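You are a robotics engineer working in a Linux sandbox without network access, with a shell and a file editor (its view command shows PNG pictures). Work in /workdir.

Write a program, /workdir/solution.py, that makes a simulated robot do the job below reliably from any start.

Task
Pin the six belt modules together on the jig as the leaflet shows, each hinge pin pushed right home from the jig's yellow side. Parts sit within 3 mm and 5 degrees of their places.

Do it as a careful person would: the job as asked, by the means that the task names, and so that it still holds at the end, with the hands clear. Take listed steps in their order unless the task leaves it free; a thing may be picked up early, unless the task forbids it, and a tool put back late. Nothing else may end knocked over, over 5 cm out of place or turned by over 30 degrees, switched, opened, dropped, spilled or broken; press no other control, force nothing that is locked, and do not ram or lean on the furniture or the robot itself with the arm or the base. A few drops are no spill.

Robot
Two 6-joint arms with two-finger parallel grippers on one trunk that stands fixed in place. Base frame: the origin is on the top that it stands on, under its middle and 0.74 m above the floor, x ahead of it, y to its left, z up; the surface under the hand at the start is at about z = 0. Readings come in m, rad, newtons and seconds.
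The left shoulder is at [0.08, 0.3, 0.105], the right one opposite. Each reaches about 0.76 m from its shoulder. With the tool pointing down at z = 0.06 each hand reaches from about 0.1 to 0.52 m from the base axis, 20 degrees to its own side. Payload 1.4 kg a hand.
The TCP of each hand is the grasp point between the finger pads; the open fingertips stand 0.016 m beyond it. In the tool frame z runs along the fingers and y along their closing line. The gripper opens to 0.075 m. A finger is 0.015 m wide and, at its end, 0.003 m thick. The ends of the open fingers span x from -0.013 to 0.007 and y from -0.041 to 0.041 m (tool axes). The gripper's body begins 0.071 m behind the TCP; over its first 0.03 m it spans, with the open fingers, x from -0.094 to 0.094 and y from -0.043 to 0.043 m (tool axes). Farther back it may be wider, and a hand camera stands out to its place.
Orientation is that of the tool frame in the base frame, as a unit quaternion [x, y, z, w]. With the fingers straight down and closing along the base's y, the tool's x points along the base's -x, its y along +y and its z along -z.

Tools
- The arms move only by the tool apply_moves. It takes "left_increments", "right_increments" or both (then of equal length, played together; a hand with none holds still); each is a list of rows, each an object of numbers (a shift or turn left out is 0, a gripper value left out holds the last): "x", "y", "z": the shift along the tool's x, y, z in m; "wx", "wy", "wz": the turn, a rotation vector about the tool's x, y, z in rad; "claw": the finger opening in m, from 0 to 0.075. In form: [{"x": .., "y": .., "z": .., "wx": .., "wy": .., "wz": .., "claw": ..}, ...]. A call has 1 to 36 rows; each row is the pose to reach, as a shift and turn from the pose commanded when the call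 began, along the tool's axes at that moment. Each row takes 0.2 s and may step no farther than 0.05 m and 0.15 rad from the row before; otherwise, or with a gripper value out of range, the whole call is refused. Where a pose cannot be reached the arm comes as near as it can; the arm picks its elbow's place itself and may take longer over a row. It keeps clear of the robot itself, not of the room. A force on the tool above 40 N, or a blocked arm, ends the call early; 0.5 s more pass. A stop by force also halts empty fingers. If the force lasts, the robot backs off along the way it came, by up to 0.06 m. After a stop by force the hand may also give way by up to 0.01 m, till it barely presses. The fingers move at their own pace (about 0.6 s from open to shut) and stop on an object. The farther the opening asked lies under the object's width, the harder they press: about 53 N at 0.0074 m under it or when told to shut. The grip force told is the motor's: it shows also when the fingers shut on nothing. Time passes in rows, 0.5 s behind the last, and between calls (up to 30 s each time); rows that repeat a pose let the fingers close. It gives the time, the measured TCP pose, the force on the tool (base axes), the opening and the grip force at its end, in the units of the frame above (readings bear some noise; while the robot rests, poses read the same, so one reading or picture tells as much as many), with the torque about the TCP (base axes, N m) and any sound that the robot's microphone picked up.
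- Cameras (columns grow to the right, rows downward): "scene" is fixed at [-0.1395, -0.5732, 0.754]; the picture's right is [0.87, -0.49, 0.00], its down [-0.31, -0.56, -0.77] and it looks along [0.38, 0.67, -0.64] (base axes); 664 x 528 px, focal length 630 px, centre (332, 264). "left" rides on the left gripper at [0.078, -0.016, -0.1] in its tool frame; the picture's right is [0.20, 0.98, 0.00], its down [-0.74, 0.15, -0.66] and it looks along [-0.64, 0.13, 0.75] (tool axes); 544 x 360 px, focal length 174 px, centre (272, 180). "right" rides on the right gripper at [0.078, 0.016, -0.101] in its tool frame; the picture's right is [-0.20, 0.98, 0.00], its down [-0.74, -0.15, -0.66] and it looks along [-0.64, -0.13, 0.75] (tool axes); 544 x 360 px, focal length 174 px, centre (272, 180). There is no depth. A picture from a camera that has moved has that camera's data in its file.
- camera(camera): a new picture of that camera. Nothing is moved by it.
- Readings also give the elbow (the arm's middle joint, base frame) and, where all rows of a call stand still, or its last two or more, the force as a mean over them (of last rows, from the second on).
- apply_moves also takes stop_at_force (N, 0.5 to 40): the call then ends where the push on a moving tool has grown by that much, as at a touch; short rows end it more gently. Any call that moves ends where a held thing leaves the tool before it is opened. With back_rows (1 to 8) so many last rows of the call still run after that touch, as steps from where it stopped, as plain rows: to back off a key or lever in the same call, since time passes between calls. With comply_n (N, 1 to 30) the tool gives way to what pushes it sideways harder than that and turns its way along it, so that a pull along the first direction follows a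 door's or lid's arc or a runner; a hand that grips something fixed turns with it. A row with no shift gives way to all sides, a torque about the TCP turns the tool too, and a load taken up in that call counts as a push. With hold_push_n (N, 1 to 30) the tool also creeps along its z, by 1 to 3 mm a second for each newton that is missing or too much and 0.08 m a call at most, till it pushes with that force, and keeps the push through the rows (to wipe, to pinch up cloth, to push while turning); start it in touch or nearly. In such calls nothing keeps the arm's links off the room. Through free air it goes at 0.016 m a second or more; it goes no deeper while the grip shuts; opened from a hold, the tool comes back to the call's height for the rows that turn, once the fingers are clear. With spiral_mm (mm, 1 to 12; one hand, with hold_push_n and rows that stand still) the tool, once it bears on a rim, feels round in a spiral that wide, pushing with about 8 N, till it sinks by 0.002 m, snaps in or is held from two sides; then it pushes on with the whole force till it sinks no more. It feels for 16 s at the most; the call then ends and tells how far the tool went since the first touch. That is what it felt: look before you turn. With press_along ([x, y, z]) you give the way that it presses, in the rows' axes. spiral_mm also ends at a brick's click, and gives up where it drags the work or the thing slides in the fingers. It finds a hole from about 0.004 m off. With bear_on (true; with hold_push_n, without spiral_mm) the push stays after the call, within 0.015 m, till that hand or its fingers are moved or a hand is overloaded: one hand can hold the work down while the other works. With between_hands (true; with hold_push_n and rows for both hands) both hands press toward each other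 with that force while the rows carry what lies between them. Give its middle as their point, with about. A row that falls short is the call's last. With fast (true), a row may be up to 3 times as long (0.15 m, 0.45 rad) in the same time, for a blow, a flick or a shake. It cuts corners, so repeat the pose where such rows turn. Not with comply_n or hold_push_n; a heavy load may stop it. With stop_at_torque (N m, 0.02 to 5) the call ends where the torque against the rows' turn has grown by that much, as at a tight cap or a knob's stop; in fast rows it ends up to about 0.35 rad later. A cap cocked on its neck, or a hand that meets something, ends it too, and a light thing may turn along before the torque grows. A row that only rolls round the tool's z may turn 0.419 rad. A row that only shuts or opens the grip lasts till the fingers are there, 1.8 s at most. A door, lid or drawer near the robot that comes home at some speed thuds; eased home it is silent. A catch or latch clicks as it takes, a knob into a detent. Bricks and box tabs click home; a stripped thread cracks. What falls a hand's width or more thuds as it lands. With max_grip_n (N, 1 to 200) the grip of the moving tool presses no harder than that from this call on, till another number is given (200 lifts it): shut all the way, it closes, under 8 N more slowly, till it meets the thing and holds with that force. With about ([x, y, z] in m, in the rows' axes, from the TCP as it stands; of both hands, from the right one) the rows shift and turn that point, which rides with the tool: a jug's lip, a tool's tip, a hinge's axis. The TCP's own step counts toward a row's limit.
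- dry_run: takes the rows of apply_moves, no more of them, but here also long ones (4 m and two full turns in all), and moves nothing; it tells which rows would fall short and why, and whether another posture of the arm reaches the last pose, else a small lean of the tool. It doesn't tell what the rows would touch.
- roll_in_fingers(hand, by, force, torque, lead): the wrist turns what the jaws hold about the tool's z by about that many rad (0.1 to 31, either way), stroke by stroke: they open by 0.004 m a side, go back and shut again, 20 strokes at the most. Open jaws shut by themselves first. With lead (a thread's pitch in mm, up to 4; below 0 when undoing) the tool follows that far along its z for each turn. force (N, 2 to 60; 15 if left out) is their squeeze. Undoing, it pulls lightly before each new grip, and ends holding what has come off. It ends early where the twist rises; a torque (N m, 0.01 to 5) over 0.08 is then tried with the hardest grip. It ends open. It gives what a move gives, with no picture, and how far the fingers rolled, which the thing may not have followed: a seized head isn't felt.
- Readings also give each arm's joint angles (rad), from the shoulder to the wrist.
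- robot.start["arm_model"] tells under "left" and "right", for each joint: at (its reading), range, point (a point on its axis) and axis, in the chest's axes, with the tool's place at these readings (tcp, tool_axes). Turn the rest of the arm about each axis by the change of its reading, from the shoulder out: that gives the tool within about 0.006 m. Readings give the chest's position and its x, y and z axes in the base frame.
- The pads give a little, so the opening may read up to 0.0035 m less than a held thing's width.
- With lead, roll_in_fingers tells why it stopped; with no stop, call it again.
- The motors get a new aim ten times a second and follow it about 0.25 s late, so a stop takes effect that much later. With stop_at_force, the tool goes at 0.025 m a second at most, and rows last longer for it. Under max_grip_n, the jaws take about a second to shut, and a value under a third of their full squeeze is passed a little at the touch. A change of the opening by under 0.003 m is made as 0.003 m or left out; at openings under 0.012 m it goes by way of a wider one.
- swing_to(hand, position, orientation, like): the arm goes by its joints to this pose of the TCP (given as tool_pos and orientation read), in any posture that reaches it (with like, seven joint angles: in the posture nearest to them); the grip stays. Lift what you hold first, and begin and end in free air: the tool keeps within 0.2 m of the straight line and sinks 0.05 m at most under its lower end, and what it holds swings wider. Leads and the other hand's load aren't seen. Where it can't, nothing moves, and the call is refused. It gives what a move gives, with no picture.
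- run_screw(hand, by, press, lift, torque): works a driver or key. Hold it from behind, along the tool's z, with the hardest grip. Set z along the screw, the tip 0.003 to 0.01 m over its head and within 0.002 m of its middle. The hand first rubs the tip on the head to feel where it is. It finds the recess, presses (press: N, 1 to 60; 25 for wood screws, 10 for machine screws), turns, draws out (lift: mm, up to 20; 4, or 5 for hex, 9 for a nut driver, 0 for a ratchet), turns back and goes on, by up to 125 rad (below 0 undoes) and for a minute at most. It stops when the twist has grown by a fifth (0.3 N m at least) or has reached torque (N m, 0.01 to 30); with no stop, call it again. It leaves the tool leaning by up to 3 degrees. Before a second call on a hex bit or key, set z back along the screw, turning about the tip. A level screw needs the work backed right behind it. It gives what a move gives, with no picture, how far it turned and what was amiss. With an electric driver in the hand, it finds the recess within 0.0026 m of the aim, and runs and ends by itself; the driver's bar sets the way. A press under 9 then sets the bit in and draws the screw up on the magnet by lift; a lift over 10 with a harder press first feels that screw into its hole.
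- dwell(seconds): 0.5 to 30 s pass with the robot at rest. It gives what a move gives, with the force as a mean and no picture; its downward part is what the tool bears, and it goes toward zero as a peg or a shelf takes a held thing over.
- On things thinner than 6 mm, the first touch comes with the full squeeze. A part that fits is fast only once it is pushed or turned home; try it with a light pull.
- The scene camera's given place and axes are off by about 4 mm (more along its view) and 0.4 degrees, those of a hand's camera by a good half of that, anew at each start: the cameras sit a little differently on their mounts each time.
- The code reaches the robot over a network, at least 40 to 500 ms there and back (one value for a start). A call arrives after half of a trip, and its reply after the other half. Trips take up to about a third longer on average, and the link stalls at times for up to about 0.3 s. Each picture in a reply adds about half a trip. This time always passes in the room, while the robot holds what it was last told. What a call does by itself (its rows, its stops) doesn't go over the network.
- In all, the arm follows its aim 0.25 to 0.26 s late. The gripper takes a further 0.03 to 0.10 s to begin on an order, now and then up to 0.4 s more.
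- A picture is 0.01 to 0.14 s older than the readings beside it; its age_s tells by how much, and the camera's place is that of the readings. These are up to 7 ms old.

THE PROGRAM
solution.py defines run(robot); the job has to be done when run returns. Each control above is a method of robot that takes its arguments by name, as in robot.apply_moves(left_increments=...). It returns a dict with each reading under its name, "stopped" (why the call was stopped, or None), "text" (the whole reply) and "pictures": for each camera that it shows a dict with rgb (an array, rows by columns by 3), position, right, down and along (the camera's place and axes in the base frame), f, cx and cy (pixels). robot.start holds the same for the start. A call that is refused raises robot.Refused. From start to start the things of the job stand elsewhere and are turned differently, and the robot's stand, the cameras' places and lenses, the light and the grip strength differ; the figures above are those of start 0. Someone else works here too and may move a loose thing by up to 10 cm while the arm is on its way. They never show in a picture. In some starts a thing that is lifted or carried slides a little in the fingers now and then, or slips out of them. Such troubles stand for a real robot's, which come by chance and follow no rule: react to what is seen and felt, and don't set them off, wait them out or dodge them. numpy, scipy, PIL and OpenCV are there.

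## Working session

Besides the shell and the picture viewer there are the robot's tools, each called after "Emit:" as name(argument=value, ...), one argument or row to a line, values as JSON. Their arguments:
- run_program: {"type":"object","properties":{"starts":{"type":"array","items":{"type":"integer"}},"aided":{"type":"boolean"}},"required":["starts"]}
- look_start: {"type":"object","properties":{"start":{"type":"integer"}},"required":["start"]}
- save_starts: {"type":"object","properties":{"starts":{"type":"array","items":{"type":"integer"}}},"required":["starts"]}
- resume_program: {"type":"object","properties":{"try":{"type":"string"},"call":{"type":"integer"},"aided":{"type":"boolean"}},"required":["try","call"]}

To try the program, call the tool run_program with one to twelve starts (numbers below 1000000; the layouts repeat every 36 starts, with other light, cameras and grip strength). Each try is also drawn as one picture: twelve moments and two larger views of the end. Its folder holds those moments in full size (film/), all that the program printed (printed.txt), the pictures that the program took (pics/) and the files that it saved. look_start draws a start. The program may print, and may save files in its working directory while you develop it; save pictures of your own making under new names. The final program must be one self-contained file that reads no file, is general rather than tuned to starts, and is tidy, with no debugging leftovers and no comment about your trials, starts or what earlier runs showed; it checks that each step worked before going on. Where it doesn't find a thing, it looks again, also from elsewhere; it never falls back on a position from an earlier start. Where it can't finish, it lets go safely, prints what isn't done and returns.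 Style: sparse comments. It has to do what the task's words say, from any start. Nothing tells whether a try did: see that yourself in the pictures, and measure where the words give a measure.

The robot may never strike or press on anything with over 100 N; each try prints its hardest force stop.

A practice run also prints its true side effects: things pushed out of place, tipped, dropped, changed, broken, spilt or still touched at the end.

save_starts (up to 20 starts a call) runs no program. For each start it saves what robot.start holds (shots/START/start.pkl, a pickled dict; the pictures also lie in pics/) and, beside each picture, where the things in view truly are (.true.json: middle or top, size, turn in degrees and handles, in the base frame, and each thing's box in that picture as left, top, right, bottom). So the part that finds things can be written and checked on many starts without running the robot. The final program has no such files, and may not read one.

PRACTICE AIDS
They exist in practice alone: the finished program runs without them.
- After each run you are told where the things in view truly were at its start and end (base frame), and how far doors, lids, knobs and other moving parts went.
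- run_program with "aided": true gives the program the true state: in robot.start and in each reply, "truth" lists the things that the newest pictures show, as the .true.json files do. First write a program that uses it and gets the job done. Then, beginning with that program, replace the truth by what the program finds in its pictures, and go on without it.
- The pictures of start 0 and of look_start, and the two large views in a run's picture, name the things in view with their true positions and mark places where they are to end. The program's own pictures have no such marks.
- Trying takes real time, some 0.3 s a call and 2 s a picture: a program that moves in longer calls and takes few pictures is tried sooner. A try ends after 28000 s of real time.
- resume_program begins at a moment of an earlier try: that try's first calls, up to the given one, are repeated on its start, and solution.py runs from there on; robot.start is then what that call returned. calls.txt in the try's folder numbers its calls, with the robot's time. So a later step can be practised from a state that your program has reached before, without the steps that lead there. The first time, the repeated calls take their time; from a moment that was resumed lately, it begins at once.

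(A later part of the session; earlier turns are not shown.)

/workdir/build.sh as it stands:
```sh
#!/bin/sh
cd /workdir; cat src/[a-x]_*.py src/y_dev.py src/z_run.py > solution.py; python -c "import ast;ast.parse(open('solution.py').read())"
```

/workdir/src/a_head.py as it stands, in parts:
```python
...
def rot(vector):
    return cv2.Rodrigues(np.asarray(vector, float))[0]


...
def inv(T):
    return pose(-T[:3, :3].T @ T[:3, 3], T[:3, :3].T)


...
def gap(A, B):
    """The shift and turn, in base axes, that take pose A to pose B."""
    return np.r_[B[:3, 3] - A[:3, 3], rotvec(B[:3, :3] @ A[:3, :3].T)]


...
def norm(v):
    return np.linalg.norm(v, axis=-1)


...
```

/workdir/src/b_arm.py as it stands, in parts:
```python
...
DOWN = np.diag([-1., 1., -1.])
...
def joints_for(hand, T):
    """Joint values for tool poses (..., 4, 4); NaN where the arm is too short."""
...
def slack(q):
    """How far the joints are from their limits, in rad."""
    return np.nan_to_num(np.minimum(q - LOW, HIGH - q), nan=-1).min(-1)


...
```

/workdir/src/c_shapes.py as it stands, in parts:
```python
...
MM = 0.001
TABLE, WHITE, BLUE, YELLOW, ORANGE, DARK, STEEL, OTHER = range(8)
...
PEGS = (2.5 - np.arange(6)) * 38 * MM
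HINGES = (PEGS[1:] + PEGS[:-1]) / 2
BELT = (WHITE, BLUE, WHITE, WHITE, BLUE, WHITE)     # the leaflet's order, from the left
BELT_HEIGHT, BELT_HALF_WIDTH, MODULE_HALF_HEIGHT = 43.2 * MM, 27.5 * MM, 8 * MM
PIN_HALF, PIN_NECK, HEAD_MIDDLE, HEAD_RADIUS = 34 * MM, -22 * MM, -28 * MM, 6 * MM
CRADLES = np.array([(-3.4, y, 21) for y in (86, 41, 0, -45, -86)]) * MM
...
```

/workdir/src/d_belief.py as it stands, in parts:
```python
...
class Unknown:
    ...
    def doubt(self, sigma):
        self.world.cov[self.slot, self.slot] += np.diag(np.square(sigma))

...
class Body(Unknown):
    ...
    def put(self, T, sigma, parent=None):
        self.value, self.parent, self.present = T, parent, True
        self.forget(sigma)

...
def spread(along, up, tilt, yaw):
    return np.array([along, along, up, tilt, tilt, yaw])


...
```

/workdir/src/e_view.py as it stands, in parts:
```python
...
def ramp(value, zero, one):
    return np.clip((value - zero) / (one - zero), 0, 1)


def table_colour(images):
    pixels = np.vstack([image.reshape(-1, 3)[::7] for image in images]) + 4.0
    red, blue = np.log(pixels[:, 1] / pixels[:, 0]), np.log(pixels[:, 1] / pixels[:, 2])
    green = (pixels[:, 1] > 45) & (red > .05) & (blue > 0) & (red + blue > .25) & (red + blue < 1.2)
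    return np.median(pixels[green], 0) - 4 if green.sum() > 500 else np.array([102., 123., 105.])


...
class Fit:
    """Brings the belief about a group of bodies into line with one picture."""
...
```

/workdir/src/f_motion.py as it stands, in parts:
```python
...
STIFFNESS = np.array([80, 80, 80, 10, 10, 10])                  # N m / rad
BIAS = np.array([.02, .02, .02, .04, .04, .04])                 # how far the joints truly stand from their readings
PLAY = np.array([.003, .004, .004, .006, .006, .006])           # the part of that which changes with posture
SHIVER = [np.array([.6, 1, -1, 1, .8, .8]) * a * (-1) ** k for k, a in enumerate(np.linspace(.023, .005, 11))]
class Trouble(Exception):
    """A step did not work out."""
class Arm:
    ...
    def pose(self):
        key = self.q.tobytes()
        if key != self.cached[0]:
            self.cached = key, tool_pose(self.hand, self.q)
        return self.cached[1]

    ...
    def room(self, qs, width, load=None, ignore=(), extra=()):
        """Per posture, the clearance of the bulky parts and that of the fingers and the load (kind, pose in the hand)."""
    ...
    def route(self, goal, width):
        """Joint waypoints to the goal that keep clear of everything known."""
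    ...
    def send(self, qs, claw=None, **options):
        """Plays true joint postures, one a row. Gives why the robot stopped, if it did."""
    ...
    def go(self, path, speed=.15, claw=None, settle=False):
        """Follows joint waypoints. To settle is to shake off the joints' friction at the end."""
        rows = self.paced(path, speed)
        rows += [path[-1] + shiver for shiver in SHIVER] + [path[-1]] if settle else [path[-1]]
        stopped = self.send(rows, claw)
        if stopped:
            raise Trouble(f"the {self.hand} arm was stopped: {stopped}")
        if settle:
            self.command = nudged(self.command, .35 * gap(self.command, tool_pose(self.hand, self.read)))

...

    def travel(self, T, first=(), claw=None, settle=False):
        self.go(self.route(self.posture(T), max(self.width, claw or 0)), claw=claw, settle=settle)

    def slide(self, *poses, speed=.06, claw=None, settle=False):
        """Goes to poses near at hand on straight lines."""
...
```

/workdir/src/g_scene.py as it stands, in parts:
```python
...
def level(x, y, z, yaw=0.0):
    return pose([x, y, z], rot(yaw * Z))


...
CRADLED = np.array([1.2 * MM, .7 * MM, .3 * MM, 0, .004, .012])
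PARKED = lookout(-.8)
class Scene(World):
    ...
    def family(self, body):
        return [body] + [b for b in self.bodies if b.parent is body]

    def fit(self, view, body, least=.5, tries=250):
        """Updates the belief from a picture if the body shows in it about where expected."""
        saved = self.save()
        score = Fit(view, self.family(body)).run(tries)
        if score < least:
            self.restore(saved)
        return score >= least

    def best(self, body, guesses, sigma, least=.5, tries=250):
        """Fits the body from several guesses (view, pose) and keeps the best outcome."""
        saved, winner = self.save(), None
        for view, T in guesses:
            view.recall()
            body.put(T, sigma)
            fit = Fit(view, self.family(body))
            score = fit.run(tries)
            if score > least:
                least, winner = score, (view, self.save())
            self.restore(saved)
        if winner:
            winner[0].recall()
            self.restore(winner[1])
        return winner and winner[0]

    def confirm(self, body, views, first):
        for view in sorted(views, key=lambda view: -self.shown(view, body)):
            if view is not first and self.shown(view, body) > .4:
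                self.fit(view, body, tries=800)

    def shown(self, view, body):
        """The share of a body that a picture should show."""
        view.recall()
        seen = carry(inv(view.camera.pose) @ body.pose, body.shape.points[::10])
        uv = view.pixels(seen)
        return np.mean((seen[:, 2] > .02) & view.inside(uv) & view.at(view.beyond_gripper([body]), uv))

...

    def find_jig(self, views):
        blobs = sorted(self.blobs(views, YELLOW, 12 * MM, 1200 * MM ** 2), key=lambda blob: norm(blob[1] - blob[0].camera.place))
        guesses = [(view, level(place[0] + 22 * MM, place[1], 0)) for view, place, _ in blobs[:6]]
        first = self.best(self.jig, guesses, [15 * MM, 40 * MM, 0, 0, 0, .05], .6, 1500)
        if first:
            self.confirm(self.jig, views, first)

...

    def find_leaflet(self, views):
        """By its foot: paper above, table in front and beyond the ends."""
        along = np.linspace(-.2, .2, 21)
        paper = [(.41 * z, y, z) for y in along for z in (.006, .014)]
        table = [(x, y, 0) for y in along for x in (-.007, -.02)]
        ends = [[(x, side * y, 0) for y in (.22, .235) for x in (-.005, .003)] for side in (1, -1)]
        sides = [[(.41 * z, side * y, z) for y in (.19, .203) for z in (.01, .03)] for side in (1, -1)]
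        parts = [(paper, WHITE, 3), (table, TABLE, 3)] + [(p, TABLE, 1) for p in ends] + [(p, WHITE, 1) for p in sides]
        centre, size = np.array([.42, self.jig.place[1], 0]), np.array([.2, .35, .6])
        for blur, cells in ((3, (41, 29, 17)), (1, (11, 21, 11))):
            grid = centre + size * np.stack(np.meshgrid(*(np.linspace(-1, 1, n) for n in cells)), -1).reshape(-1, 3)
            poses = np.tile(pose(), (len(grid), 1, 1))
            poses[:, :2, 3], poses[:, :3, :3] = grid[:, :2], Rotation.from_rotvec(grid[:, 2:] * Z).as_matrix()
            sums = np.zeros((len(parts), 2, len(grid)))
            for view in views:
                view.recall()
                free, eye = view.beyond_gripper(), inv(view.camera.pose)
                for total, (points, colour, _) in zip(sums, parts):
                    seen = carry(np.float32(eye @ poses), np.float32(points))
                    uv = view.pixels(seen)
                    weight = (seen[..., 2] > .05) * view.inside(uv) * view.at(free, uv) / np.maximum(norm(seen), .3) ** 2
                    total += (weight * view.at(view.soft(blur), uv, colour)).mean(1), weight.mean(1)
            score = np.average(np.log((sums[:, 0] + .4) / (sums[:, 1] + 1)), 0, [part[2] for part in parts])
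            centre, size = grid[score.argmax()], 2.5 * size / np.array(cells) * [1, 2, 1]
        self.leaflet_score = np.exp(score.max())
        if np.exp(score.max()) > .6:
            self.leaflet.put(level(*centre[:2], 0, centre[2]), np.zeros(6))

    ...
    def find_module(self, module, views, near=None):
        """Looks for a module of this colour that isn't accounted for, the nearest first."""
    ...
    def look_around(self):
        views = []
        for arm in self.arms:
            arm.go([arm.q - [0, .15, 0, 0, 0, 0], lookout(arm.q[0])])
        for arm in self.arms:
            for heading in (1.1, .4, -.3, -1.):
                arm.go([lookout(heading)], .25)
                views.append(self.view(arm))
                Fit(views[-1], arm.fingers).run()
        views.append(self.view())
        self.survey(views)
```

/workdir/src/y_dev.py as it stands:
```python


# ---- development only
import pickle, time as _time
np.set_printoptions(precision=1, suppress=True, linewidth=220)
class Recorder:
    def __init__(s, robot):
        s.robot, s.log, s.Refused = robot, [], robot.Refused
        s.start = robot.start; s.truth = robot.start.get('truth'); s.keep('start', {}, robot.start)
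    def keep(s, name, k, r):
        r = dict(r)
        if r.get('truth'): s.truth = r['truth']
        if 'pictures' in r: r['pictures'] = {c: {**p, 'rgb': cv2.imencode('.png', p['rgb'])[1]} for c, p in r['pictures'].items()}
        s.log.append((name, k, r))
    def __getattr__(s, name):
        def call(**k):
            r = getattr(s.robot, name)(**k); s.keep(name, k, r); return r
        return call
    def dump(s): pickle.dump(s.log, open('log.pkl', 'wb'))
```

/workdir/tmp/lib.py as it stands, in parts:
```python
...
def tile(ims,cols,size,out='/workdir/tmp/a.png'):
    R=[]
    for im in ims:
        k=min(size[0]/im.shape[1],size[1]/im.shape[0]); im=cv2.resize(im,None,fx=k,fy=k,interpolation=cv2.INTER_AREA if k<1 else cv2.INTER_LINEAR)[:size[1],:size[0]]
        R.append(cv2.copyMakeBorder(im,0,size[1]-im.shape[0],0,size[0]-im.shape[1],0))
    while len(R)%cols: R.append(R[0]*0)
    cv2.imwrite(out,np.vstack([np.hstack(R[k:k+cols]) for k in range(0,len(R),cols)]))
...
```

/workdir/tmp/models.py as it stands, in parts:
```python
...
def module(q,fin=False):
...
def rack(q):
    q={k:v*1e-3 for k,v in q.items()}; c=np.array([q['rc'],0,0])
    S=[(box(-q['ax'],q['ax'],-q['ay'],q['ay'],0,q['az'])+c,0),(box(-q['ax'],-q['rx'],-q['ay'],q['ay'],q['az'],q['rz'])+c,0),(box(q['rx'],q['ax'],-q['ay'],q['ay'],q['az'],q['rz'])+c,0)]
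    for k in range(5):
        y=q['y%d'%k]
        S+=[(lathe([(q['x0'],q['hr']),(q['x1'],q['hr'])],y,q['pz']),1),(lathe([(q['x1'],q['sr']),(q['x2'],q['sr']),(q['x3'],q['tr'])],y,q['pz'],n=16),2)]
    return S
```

View /workdir/tmp/a.png

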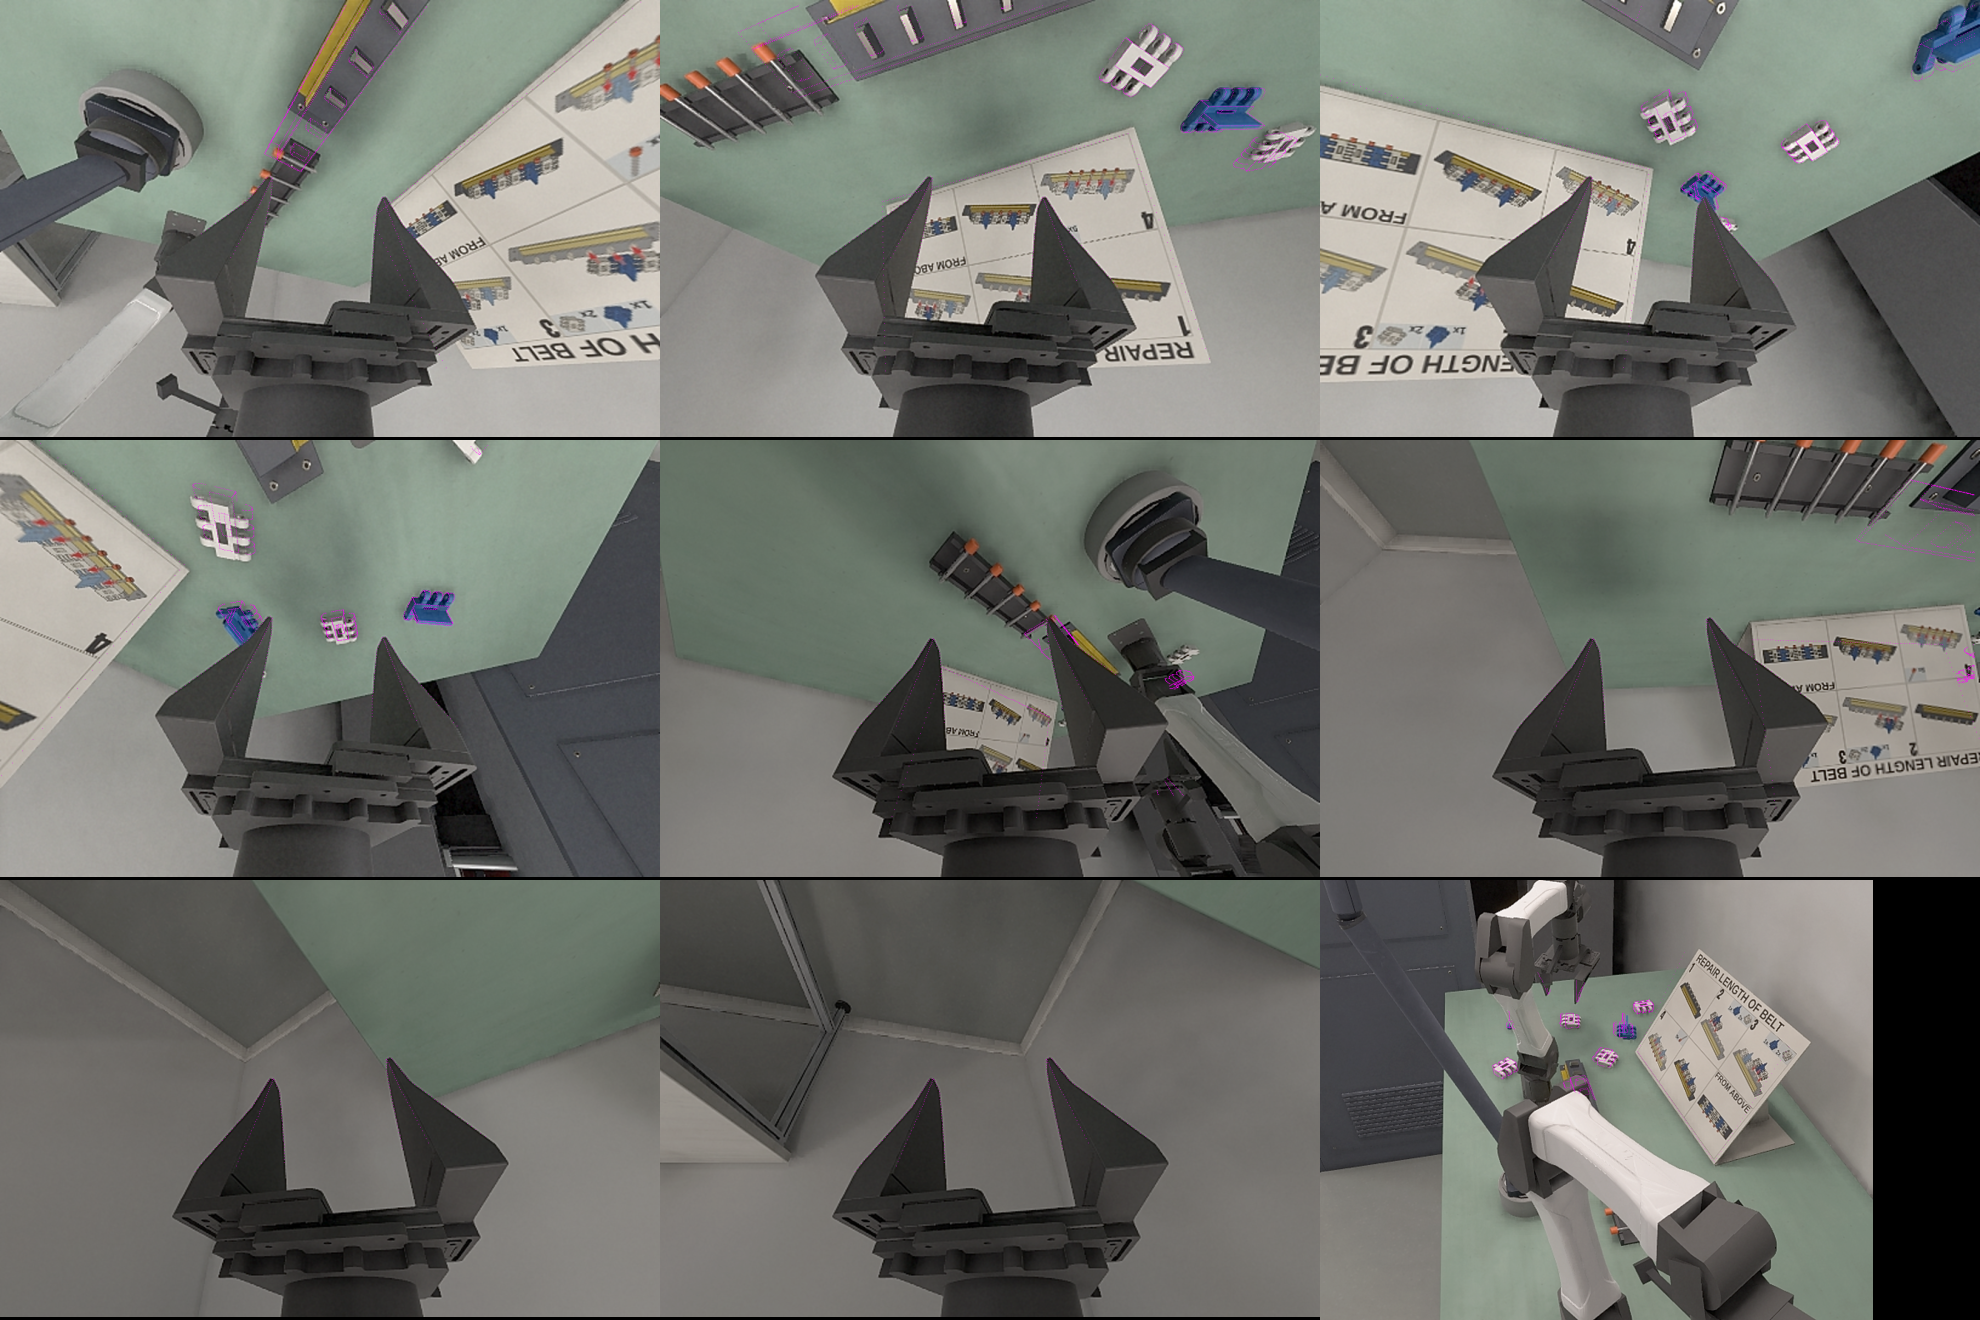

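```bash
cd /workdir; python - <<'EOF'
s=open('src/g_scene.py').read()
a=s.index('    def find_jig'); b=s.index('    def find_leaflet')
s=s[:a]+'''    def nearest_blobs(self, views, colour, height, least):
        """The nearest patch of each picture, those seen largest first."""
        blobs = [max(found, key=lambda blob: -norm(blob[1] - view.camera.place))
                 for view in views for found in [list(self.blobs([view], colour, height, least))] if found]
        return sorted(blobs, key=lambda blob: norm(blob[1] - blob[0].camera.place) / blob[0].focal ** .5)

    def find_jig(self, views):
        guesses = [(view, level(place[0] + 22 * MM, place[1] + y, 0))
                   for view, place, _ in self.nearest_blobs(views, YELLOW, 12 * MM, 1200 * MM ** 2)[:4] for y in HINGES]
        first = self.best(self.jig, guesses, [12 * MM, 15 * MM, 0, 0, 0, .04], .7, 800)
        if first:
            self.confirm(self.jig, views, first)

    def find_rack(self, views):
        for pin, cradle in zip(self.pins, CRADLES):
            pin.put(pose(cradle), CRADLED, self.rack)
        guesses = [(view, pose(place - cradle - HEAD_MIDDLE * X))
                   for view, place, _ in self.nearest_blobs(views, ORANGE, CRADLES[0, 2], 60 * MM ** 2)[:4] for cradle in CRADLES]
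        first = self.best(self.rack, guesses, [6 * MM, 6 * MM, 0, 0, 0, .04], .7, 600)
        if first:
            self.confirm(self.rack, views, first)
        for pin in self.pins:
            pin.present = self.rack.present

'''+s[b:]
s=s.replace('''            fit = Fit(view, self.family(body))
            score = fit.run(tries)
''','''            score = Fit(view, self.family(body)).run(tries) * (.85 + .15 * ramp(self.shown(view, body), .1, .7))
''')
s=s.replace("def fit(self, view, body, least=.5, tries=250)","def fit(self, view, body, least=.62, tries=250)")
s=s.replace("(1.1, .4, -.3, -1.)","(1.25, .5, -.25, -1.)")
open('src/g_scene.py','w').write(s)

s=open('src/f_motion.py').read()
s=s.replace('''    def travel(self, T, first=(), claw=None, settle=False):''','''    def travel(self, T, claw=None, settle=False):''')
s=s.replace('''        rows += [path[-1] + shiver for shiver in SHIVER] + [path[-1]] if settle else [path[-1]]
''','''        moves = np.diff([self.q, *rows], axis=0)
        rows = list(rows + FRICTION * np.tanh(moves / .002))
        rows += [path[-1] + shiver for shiver in SHIVER] + [path[-1]] if settle else rows[-1:]
''')
s=s.replace("BIAS = np","FRICTION = np.array([.003, .0055, .005, .004, .003, .004])       # rad by which a moving joint trails\nBIAS = np")
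open('src/f_motion.py','w').write(s)
EOF
cat > src/h_job.py <<'EOF'


# ---------------------------------------------------------------- the job

FINGERTIP = 14.5 * MM * Z
MODULE_OPENING = 71 * MM
SEATED = np.array([.4 * MM, .4 * MM, .1 * MM, .003, .003, .012])
ABOVE = 18 * MM


def holding(tip, yaw, tilt):
    """The tool's pose in a part's axes: the fingertip at a place, turned about the vertical, then about the pads' axis."""
    return pose(tip, rot(yaw * Z) @ DOWN @ rot(tilt * Y)) @ pose(-FINGERTIP)


def raised(T, height):
    return pose(height * Z) @ T


def hover(T):
    return raised(T, ABOVE) @ pose(-40 * MM * Z)


def seat(number):
    return pose([0, PEGS[number], BELT_HEIGHT])


def squared(T, axis):
    """A part's pose in the hand after the pads have centred it and pressed one of its axes into line."""
    turn = np.cross(T[:3, axis], Y * np.sign(T[1, axis]))
    return pose(T[:3, 3] * [1, 0, 1], rot(turn) @ T[:3, :3])


class Job:
    def __init__(self, robot):
        self.robot, self.scene = robot, Scene(robot)

    def cost(self, arm, paths, widths, ignore=(), load=None):
        """For each path of tool poses (n, k, 4, 4): how awkward it is, infinite if it cannot be done."""
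        qs = joints_for(arm.hand, paths)
        read = qs - arm.bias.value
        spare = np.minimum(slack(read), np.nan_to_num(qs[..., 2]) - .36).min(1)
        cost = np.full(len(paths), np.inf)
        good = np.flatnonzero(spare > .025)
        if len(good):
            rooms = [arm.room(qs[good, k], width, load, ignore) for k, width in widths]
            bulky, slim = np.min(rooms, 0)
            fine = (bulky > 3 * MM) & (slim > .3 * MM)
            cost[good[fine]] = (2 * ramp(spare[good], .15, 0) ** 2 + 3 * ramp(bulky, .03, 0) ** 2 + ramp(slim, 3 * MM, 0) ** 2)[fine]
        return cost

    def park_other(self, arm):
        other = next(a for a in self.scene.arms if a is not arm)
        if norm(other.q - PARKED) > .4:
            other.go(other.route(PARKED, other.width), .25)

    def look(self, arm, *bodies):
        """Takes a picture and fits the load, the fixtures in view and then the given bodies; tells if these were found."""
        scene = self.scene
        view = self.view = scene.view(arm)
        if arm.load:
            self.held = scene.fit(view, arm.load)
        found = {}
        for body in (scene.jig, scene.rack, *bodies):
            if body not in found and (body in bodies or scene.shown(view, body) > .3):
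                found[body] = scene.fit(view, body)
        return all(found[body] for body in bodies)

    def aim(self, arm, target, body, tolerance, turn=.01):
        """Brings the tool to a pose that depends on what is seen."""
        for _ in range(5):
            arm.slide(target(), settle=True)
            if not self.look(arm, body):
                raise Trouble("lost sight of the work")
            miss = gap(arm.pose, target())
            print('   miss', miss * 1e3)
            if (abs(miss[:3]) < tolerance).all() and norm(miss[3:]) < turn:
                return

    # -- modules

    def module_grips(self):
        return [(holding([0, shift, -2.5 * MM], yaw, tilt), 2 * tilt ** 2 + 50 * abs(shift))
                for yaw in (-np.pi / 2, np.pi / 2) for tilt in np.radians(np.arange(-40, 41, 8))
                for shift in (-2 * MM, 0, 2 * MM)]

    def plan_module(self, module, start, goals):
        """The best (cost, arm, grip, goal) to take a module from one pose to any of some others."""
        grips, costs = map(np.array, zip(*self.module_grips()))
        plans = []
        for arm in self.scene.arms:
            def cost_at(T):
                paths = np.array([[T @ grip, hover(T @ grip)] for grip in grips])
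                return self.cost(arm, paths, [(0, 54 * MM), (0, MODULE_OPENING), (1, MODULE_OPENING)], [module])
            taking = costs + cost_at(start)
            for goal in goals if np.isfinite(taking).any() else ():
                total = taking + cost_at(goal)
                plans.append((total.min(), arm, grips[total.argmin()], goal))
        return min(plans, key=lambda plan: plan[0], default=(np.inf,))

    def take_module(self, arm, module, grip):
        self.park_other(arm)
        module.doubt(spread(2 * MM, 0, 0, .02))
        arm.travel(hover(module.pose @ grip), MODULE_OPENING)
        if not self.look(arm, module):
            if not self.scene.find_module(module, [self.view], module.place):
                raise Trouble("a module is not where it was")
            raise Trouble("a module has been moved")
        self.aim(arm, lambda: raised(module.pose @ grip, ABOVE), module, 3 * MM, .04)
        arm.slide(module.pose @ grip)
        held = squared(inv(arm.pose) @ module.pose, 0)
        arm.send([joints_for(arm.hand, arm.command) + arm.q - arm.read] * 2, 0.0)
        print('   width', arm.width)
        module.put(held, [.4 * MM, 1.5 * MM, 1.5 * MM, .03, .006, .006], arm)
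        arm.slide(raised(arm.pose, ABOVE), hover(arm.pose))
        self.look(arm)
        print('   held', self.held, gap(held, module.value) * 1e3)

    def seat_module(self, arm, module, number, flip):
        jig = self.scene.jig

        def target(height):
            return lambda: raised(jig.pose @ seat(number) @ flip @ inv(module.value), height)

        arm.travel(hover(target(0)()))
        self.look(arm, jig)
        self.aim(arm, target(ABOVE), jig, np.array([.45, .7, 1.2]) * MM)
        arm.slide(target(-2 * MM)(), speed=.02)
        print('   seat', gap(arm.pose, target(0)()) * 1e3)
        self.look(arm, jig)
        print('   seat', gap(arm.pose, target(0)()) * 1e3)
        here = arm.pose
        arm.send([arm.q] * 4, 66 * MM)
        module.put(seat(number) @ flip, SEATED, jig)
        arm.slide(raised(here, ABOVE), hover(here))
        print('   seen', self.look(arm, jig), gap(seat(number) @ flip, module.value) * 1e3)

    def place_module(self, number):
        scene = self.scene
        flips = [pose(), pose(R=rot(np.pi * Z))]
        goals = [scene.jig.pose @ seat(number) @ flip for flip in flips]
        loose = [m for m in scene.modules if m.kind == BELT[number] and m.parent is None and m.present]
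        (cost, arm, grip, goal), module = min(((self.plan_module(m, m.pose, goals), m) for m in loose), key=lambda p: p[0][0])
        print('module', number, arm.hand, cost, module.place, grip[:3, 2])
        self.take_module(arm, module, grip)
        self.seat_module(arm, module, number, flips[goal is goals[1]])
EOF
cat >> src/y_dev.py <<'EOF'

def state_of(sc):
    ids = {id(x): i for i, x in enumerate(sc.unknowns + sc.arms)}
    return dict(cov=sc.cov.astype(np.float64), u=[(u.value, getattr(u, 'present', None), ids.get(id(getattr(u, 'parent', None)))) for u in sc.unknowns],
                arms=[(a.read, a.width, a.command, a.latest) for a in sc.arms], table={k: table_colour(v) for k, v in sc.samples.items()})
def set_state(sc, st):
    L = sc.unknowns + sc.arms; sc.cov = st['cov'].copy()
    for u, (v, p, par) in zip(sc.unknowns, st['u']):
        u.value = v
        if p is not None: u.present = p; u.parent = None if par is None else L[par]
    for a, s in zip(sc.arms, st['arms']): a.read, a.width, a.command, a.latest = s
    sc.samples = {k: [np.tile(v, (100, 100, 1))] * 4 for k, v in st['table'].items()}
_view = Scene.view
def _v(sc, arm=None):
    st = state_of(sc); v = _view(sc, arm)
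    if hasattr(sc.robot, 'log') and isinstance(sc.robot, Recorder):
        sc.robot.log[-1][1]['state'] = st; v.n = len(sc.robot.log) - 1 + sc.robot.offset
    return v
Scene.view = _v
Recorder.offset = 0
_fit = Scene.fit
def _f(sc, view, body, *a, **k):
    ok = _fit(sc, view, body, *a, **k); f = Fit.last
    print(f'      [{getattr(view, "n", "")}] {body.kind} {"ok" if ok else "FAIL"} e{f.edge_score:.2f} c{f.colour_score:.2f} n{f.length:.0f}', f.step[view.camera.parent.play.slot] * 1e3 if view.camera.parent and body.parent is None else '')
    return ok
Scene.fit = _f
_run = Fit.run
def _r(f, *a, **k):
    Fit.last = f; return _run(f, *a, **k)
Fit.run = _r
def checkpoint(job, name):
    n = len(job.robot.log) - 1 + job.robot.offset
    pickle.dump((n, state_of(job.scene)), open(f'ck_{name}.pkl', 'wb')); print('CHECKPOINT', name, n)
EOF
cat > src/z_run.py <<'EOF'

def run(robot):
    robot = Recorder(robot)
    job = Job(robot)
    try:
        job.scene.look_around()
        for n in range(6):
            for k in range(3):
                try: job.place_module(n); break
                except Trouble as e: print('TROUBLE', e)
        checkpoint(job, 'modules')
    finally: robot.dump()
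EOF
./build.sh; export OMP_NUM_THREADS=1; python tmp/s1.py 008_start122 008_start117| sed 's/  */ /g'
```

```text
008_start122 t16 jig [-3.2 8.4] 1.9 rack [ 5.1 6.2 -0. ] 2.1 leaf 0.95 (array([ 3.8, 13.8]), 1)
 [-7.2 9.4]2 [-7. 13.8]3 [-11.1 8. ]3 [-6.6 -2.1]-2 [-9.7 10.1]2 [-4.7 2.1]-3 | bias [ 0.1 -9.4 12. -5. 65.2 -26.5] [ 3.4 0.9 -1.9 -54.4 -29.1 74.1]
Traceback (most recent call last):
  File "/workdir/tmp/s1.py", line 17, in <module>
    sc=Scene(Replay(run)); sc.look_around(); tr=truths(n)
                           ~~~~~~~~~~~~~~^^
  File "/workdir/src/g_scene.py", line 181, in look_around
    arm.go([lookout(heading)], .25)
    ~~~~~~^^^^^^^^^^^^^^^^^^^^^^^^^
  File "/workdir/src/f_motion.py", line 183, in go
    stopped = self.send(rows, claw)
  File "/workdir/src/f_motion.py", line 154, in send
    reply = self.robot.apply_moves(**{self.hand + "_increments": rows}, **options)
  File "<string>", line 15, in call
End: 4 apply_moves
```

Emit:
run_program(
  starts=[13],
  aided=true,
)

```text
start 13: the program ran to its end; ended at 265 s after 117 calls; force stops 0; side effects: none; picture: runs/009_start13/film.png
truly, at the start (base frame, m): belt module middle [0.21, 0.149, 0.008], turned 53.0 degrees; flight module middle [0.304, 0.207, 0.022], turned 25.0 degrees; belt module middle [0.333, 0.11, 0.008], turned 117.0 degrees; belt module middle [0.164, 0.304, 0.008], turned 149.0 degrees; flight module middle [0.273, 0.398, 0.022], turned 51.0 degrees; belt module middle [0.376, 0.368, 0.008], turned -30.0 degrees; hinge pin middle [0.267, -0.253, 0.021], turned -90.0 degrees; hinge pin middle [0.267, -0.298, 0.021], turned -90.0 degrees; hinge pin middle [0.267, -0.339, 0.021], turned -90.0 degrees; hinge pin middle [0.267, -0.384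, 0.021], turned -90.0 degrees; hinge pin middle [0.267, -0.425, 0.021], turned -90.0 degrees; leaflet middle [0.518, -0.022, 0.133], turned -86.0 degrees
truly, at the end (base frame, m): belt module middle [0.255, 0.045, 0.044], turned 90.0 degrees; flight module middle [0.255, -0.107, 0.058], turned -90.0 degrees; belt module middle [0.255, -0.031, 0.044], turned 90.0 degrees; belt module middle [0.164, 0.304, 0.008], turned 149.0 degrees; flight module middle [0.255, 0.007, 0.058], turned -90.0 degrees; belt module middle [0.255, -0.069, 0.044], turned -90.0 degrees; hinge pin middle [0.267, -0.253, 0.021], turned -90.0 degrees; hinge pin middle [0.267, -0.298, 0.021], turned -90.0 degrees; hinge pin middle [0.267, -0.339, 0.021], turned -90.0 degrees; hinge pin middle [0.267, -0.384, 0.021], turned -90.0 degrees; hinge pin middle [0.267, -0.425, 0.021], turned -90.0 degrees; leaflet middle [0.518, -0.022, 0.133], turned -86.0 degrees
ok e0.82 c0.84 n1376 [-2.1  2.9  2.9  1.2  4.4 -1.2]
      [87] rack ok e0.90 c0.93 n308 [ 0.1  0.3 -0.3  0.2  0.2  0. ]
      [89] 1 ok e0.84 c0.64 n375 
      [89] jig ok e0.85 c0.83 n1472 [ 1.1  0.6 -0.   0.3  1.5 -0.5]
   miss [ 0.6 -0.5  0.5 -2.1  1.3  1.4]
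      [91] 1 ok e0.83 c0.58 n375 
      [91] jig ok e0.87 c0.86 n1436 [ 0.3 -0.   0.   0.3  0.3  0.1]
   miss [-0.1 -0.1 -1.3  0.5  2.3 -0.1]
      [93] 1 ok e0.83 c0.58 n371 
      [93] jig ok e0.84 c0.82 n1465 [-0.1  0.1 -0.4 -0.3  1.1  0.2]
   miss [ 0.  -0.5  1.6 -3.2 -1.1 -2.9]
      [95] 1 ok e0.81 c0.62 n376 
      [95] jig ok e0.82 c0.82 n1434 [-0.5  0.1  0.2  0.3  1.6 -0.3]
   miss [-0.4 -0.2  0.3 -0.7  4.1  0.3]
   seat [ 0.2  0.1  0.1  2.5 -1.1 -0.1]
      [97] 1 ok e0.85 c0.61 n263 
      [97] jig ok e0.85 c0.86 n1451 [ 0.7  0.2 -0.8  1.   0.5  0.1]
   seat [ 0.4  0.2 -0.   2.4 -0.9  0.5]
      [100] jig ok e0.85 c0.88 n1746 [ 1.   1.2  0.9  0.8 -2.3  0.9]
      [100] rack ok e0.93 c0.93 n368 [ 0.2  0.3 -0.3  0.2  0.3  0. ]
   seen True [-0.1 -0.2  0.  -0.   0.   3.3]
module 4 left 0.1559641189307948 [0.3 0.2 0. ] [ 0.  -0.3 -1. ]
      [102] 2 ok e0.94 c0.94 n352 [ 0.5 -3.  -3.6  0.3 -4.2  0.7]
      [104] 2 ok e0.92 c0.95 n434 [-0.5 -1.8 -1.5  0.  -1.1  0.1]
   miss [-0.7  0.1 -0.4  4.6  2.6  1.1]
   width 0.0539
      [108] 2 ok e0.90 c0.94 n446 
   held True [ 0.  -0.  -0.1 -1.1 -8.9  1. ]
      [110] 2 ok e0.87 c0.91 n447 
      [110] jig ok e0.84 c0.90 n1166 [-2.2  3.   2.7  2.7  5.7 -1.2]
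      [110] rack ok e0.89 c0.86 n263 [ 0.2  0.4 -0.4  0.3  0.6  0.3]
      [112] 2 ok e0.90 c0.88 n448 
      [112] jig ok e0.81 c0.87 n1017 [ 2.1  0.2  0.3 -0.2 -1.4 -0.4]
      [112] rack ok e0.85 c0.89 n232 [ 0.2  0.2 -0.2  0.3  0.1 -0.6]
   miss [ 0.1  0.2 -0.4  2.1  0.1  1.7]
   seat [ 0.5  0.8 -0.3  5.5  2.7  3. ]
      [114] 2 ok e0.89 c0.94 n351 
      [114] jig ok e0.88 c0.91 n957 [-0.4  0.  -0.1 -0.1  1.5 -1.1]
      [114] rack ok e0.81 c0.88 n251 [-0. -0.  0. -0. -0. -0.]
   seat [ 0.   0.6 -0.3  8.3  4.5  3.2]
      [117] jig ok e0.86 c0.85 n1322 [ 1.5  1.2  0.8  1.1 -1.4  0.7]
      [117] rack ok e0.89 c0.92 n601 [ 0.5  0.8 -0.6  0.5  0.7 -0.2]
   seen True [ 0.2  0.3 -0.  -0.7  0.2 -1.9]
module 5 left inf [0.2 0.3 0. ] [ 0.  -0.6 -0.8]
TROUBLE the left arm cannot reach that far
module 5 left inf [0.2 0.3 0. ] [ 0.  -0.6 -0.8]
TROUBLE the left arm cannot reach that far
module 5 left inf [0.2 0.3 0. ] [ 0.  -0.6 -0.8]
TROUBLE the left arm cannot reach that far
CHECKPOINT modules 117
```

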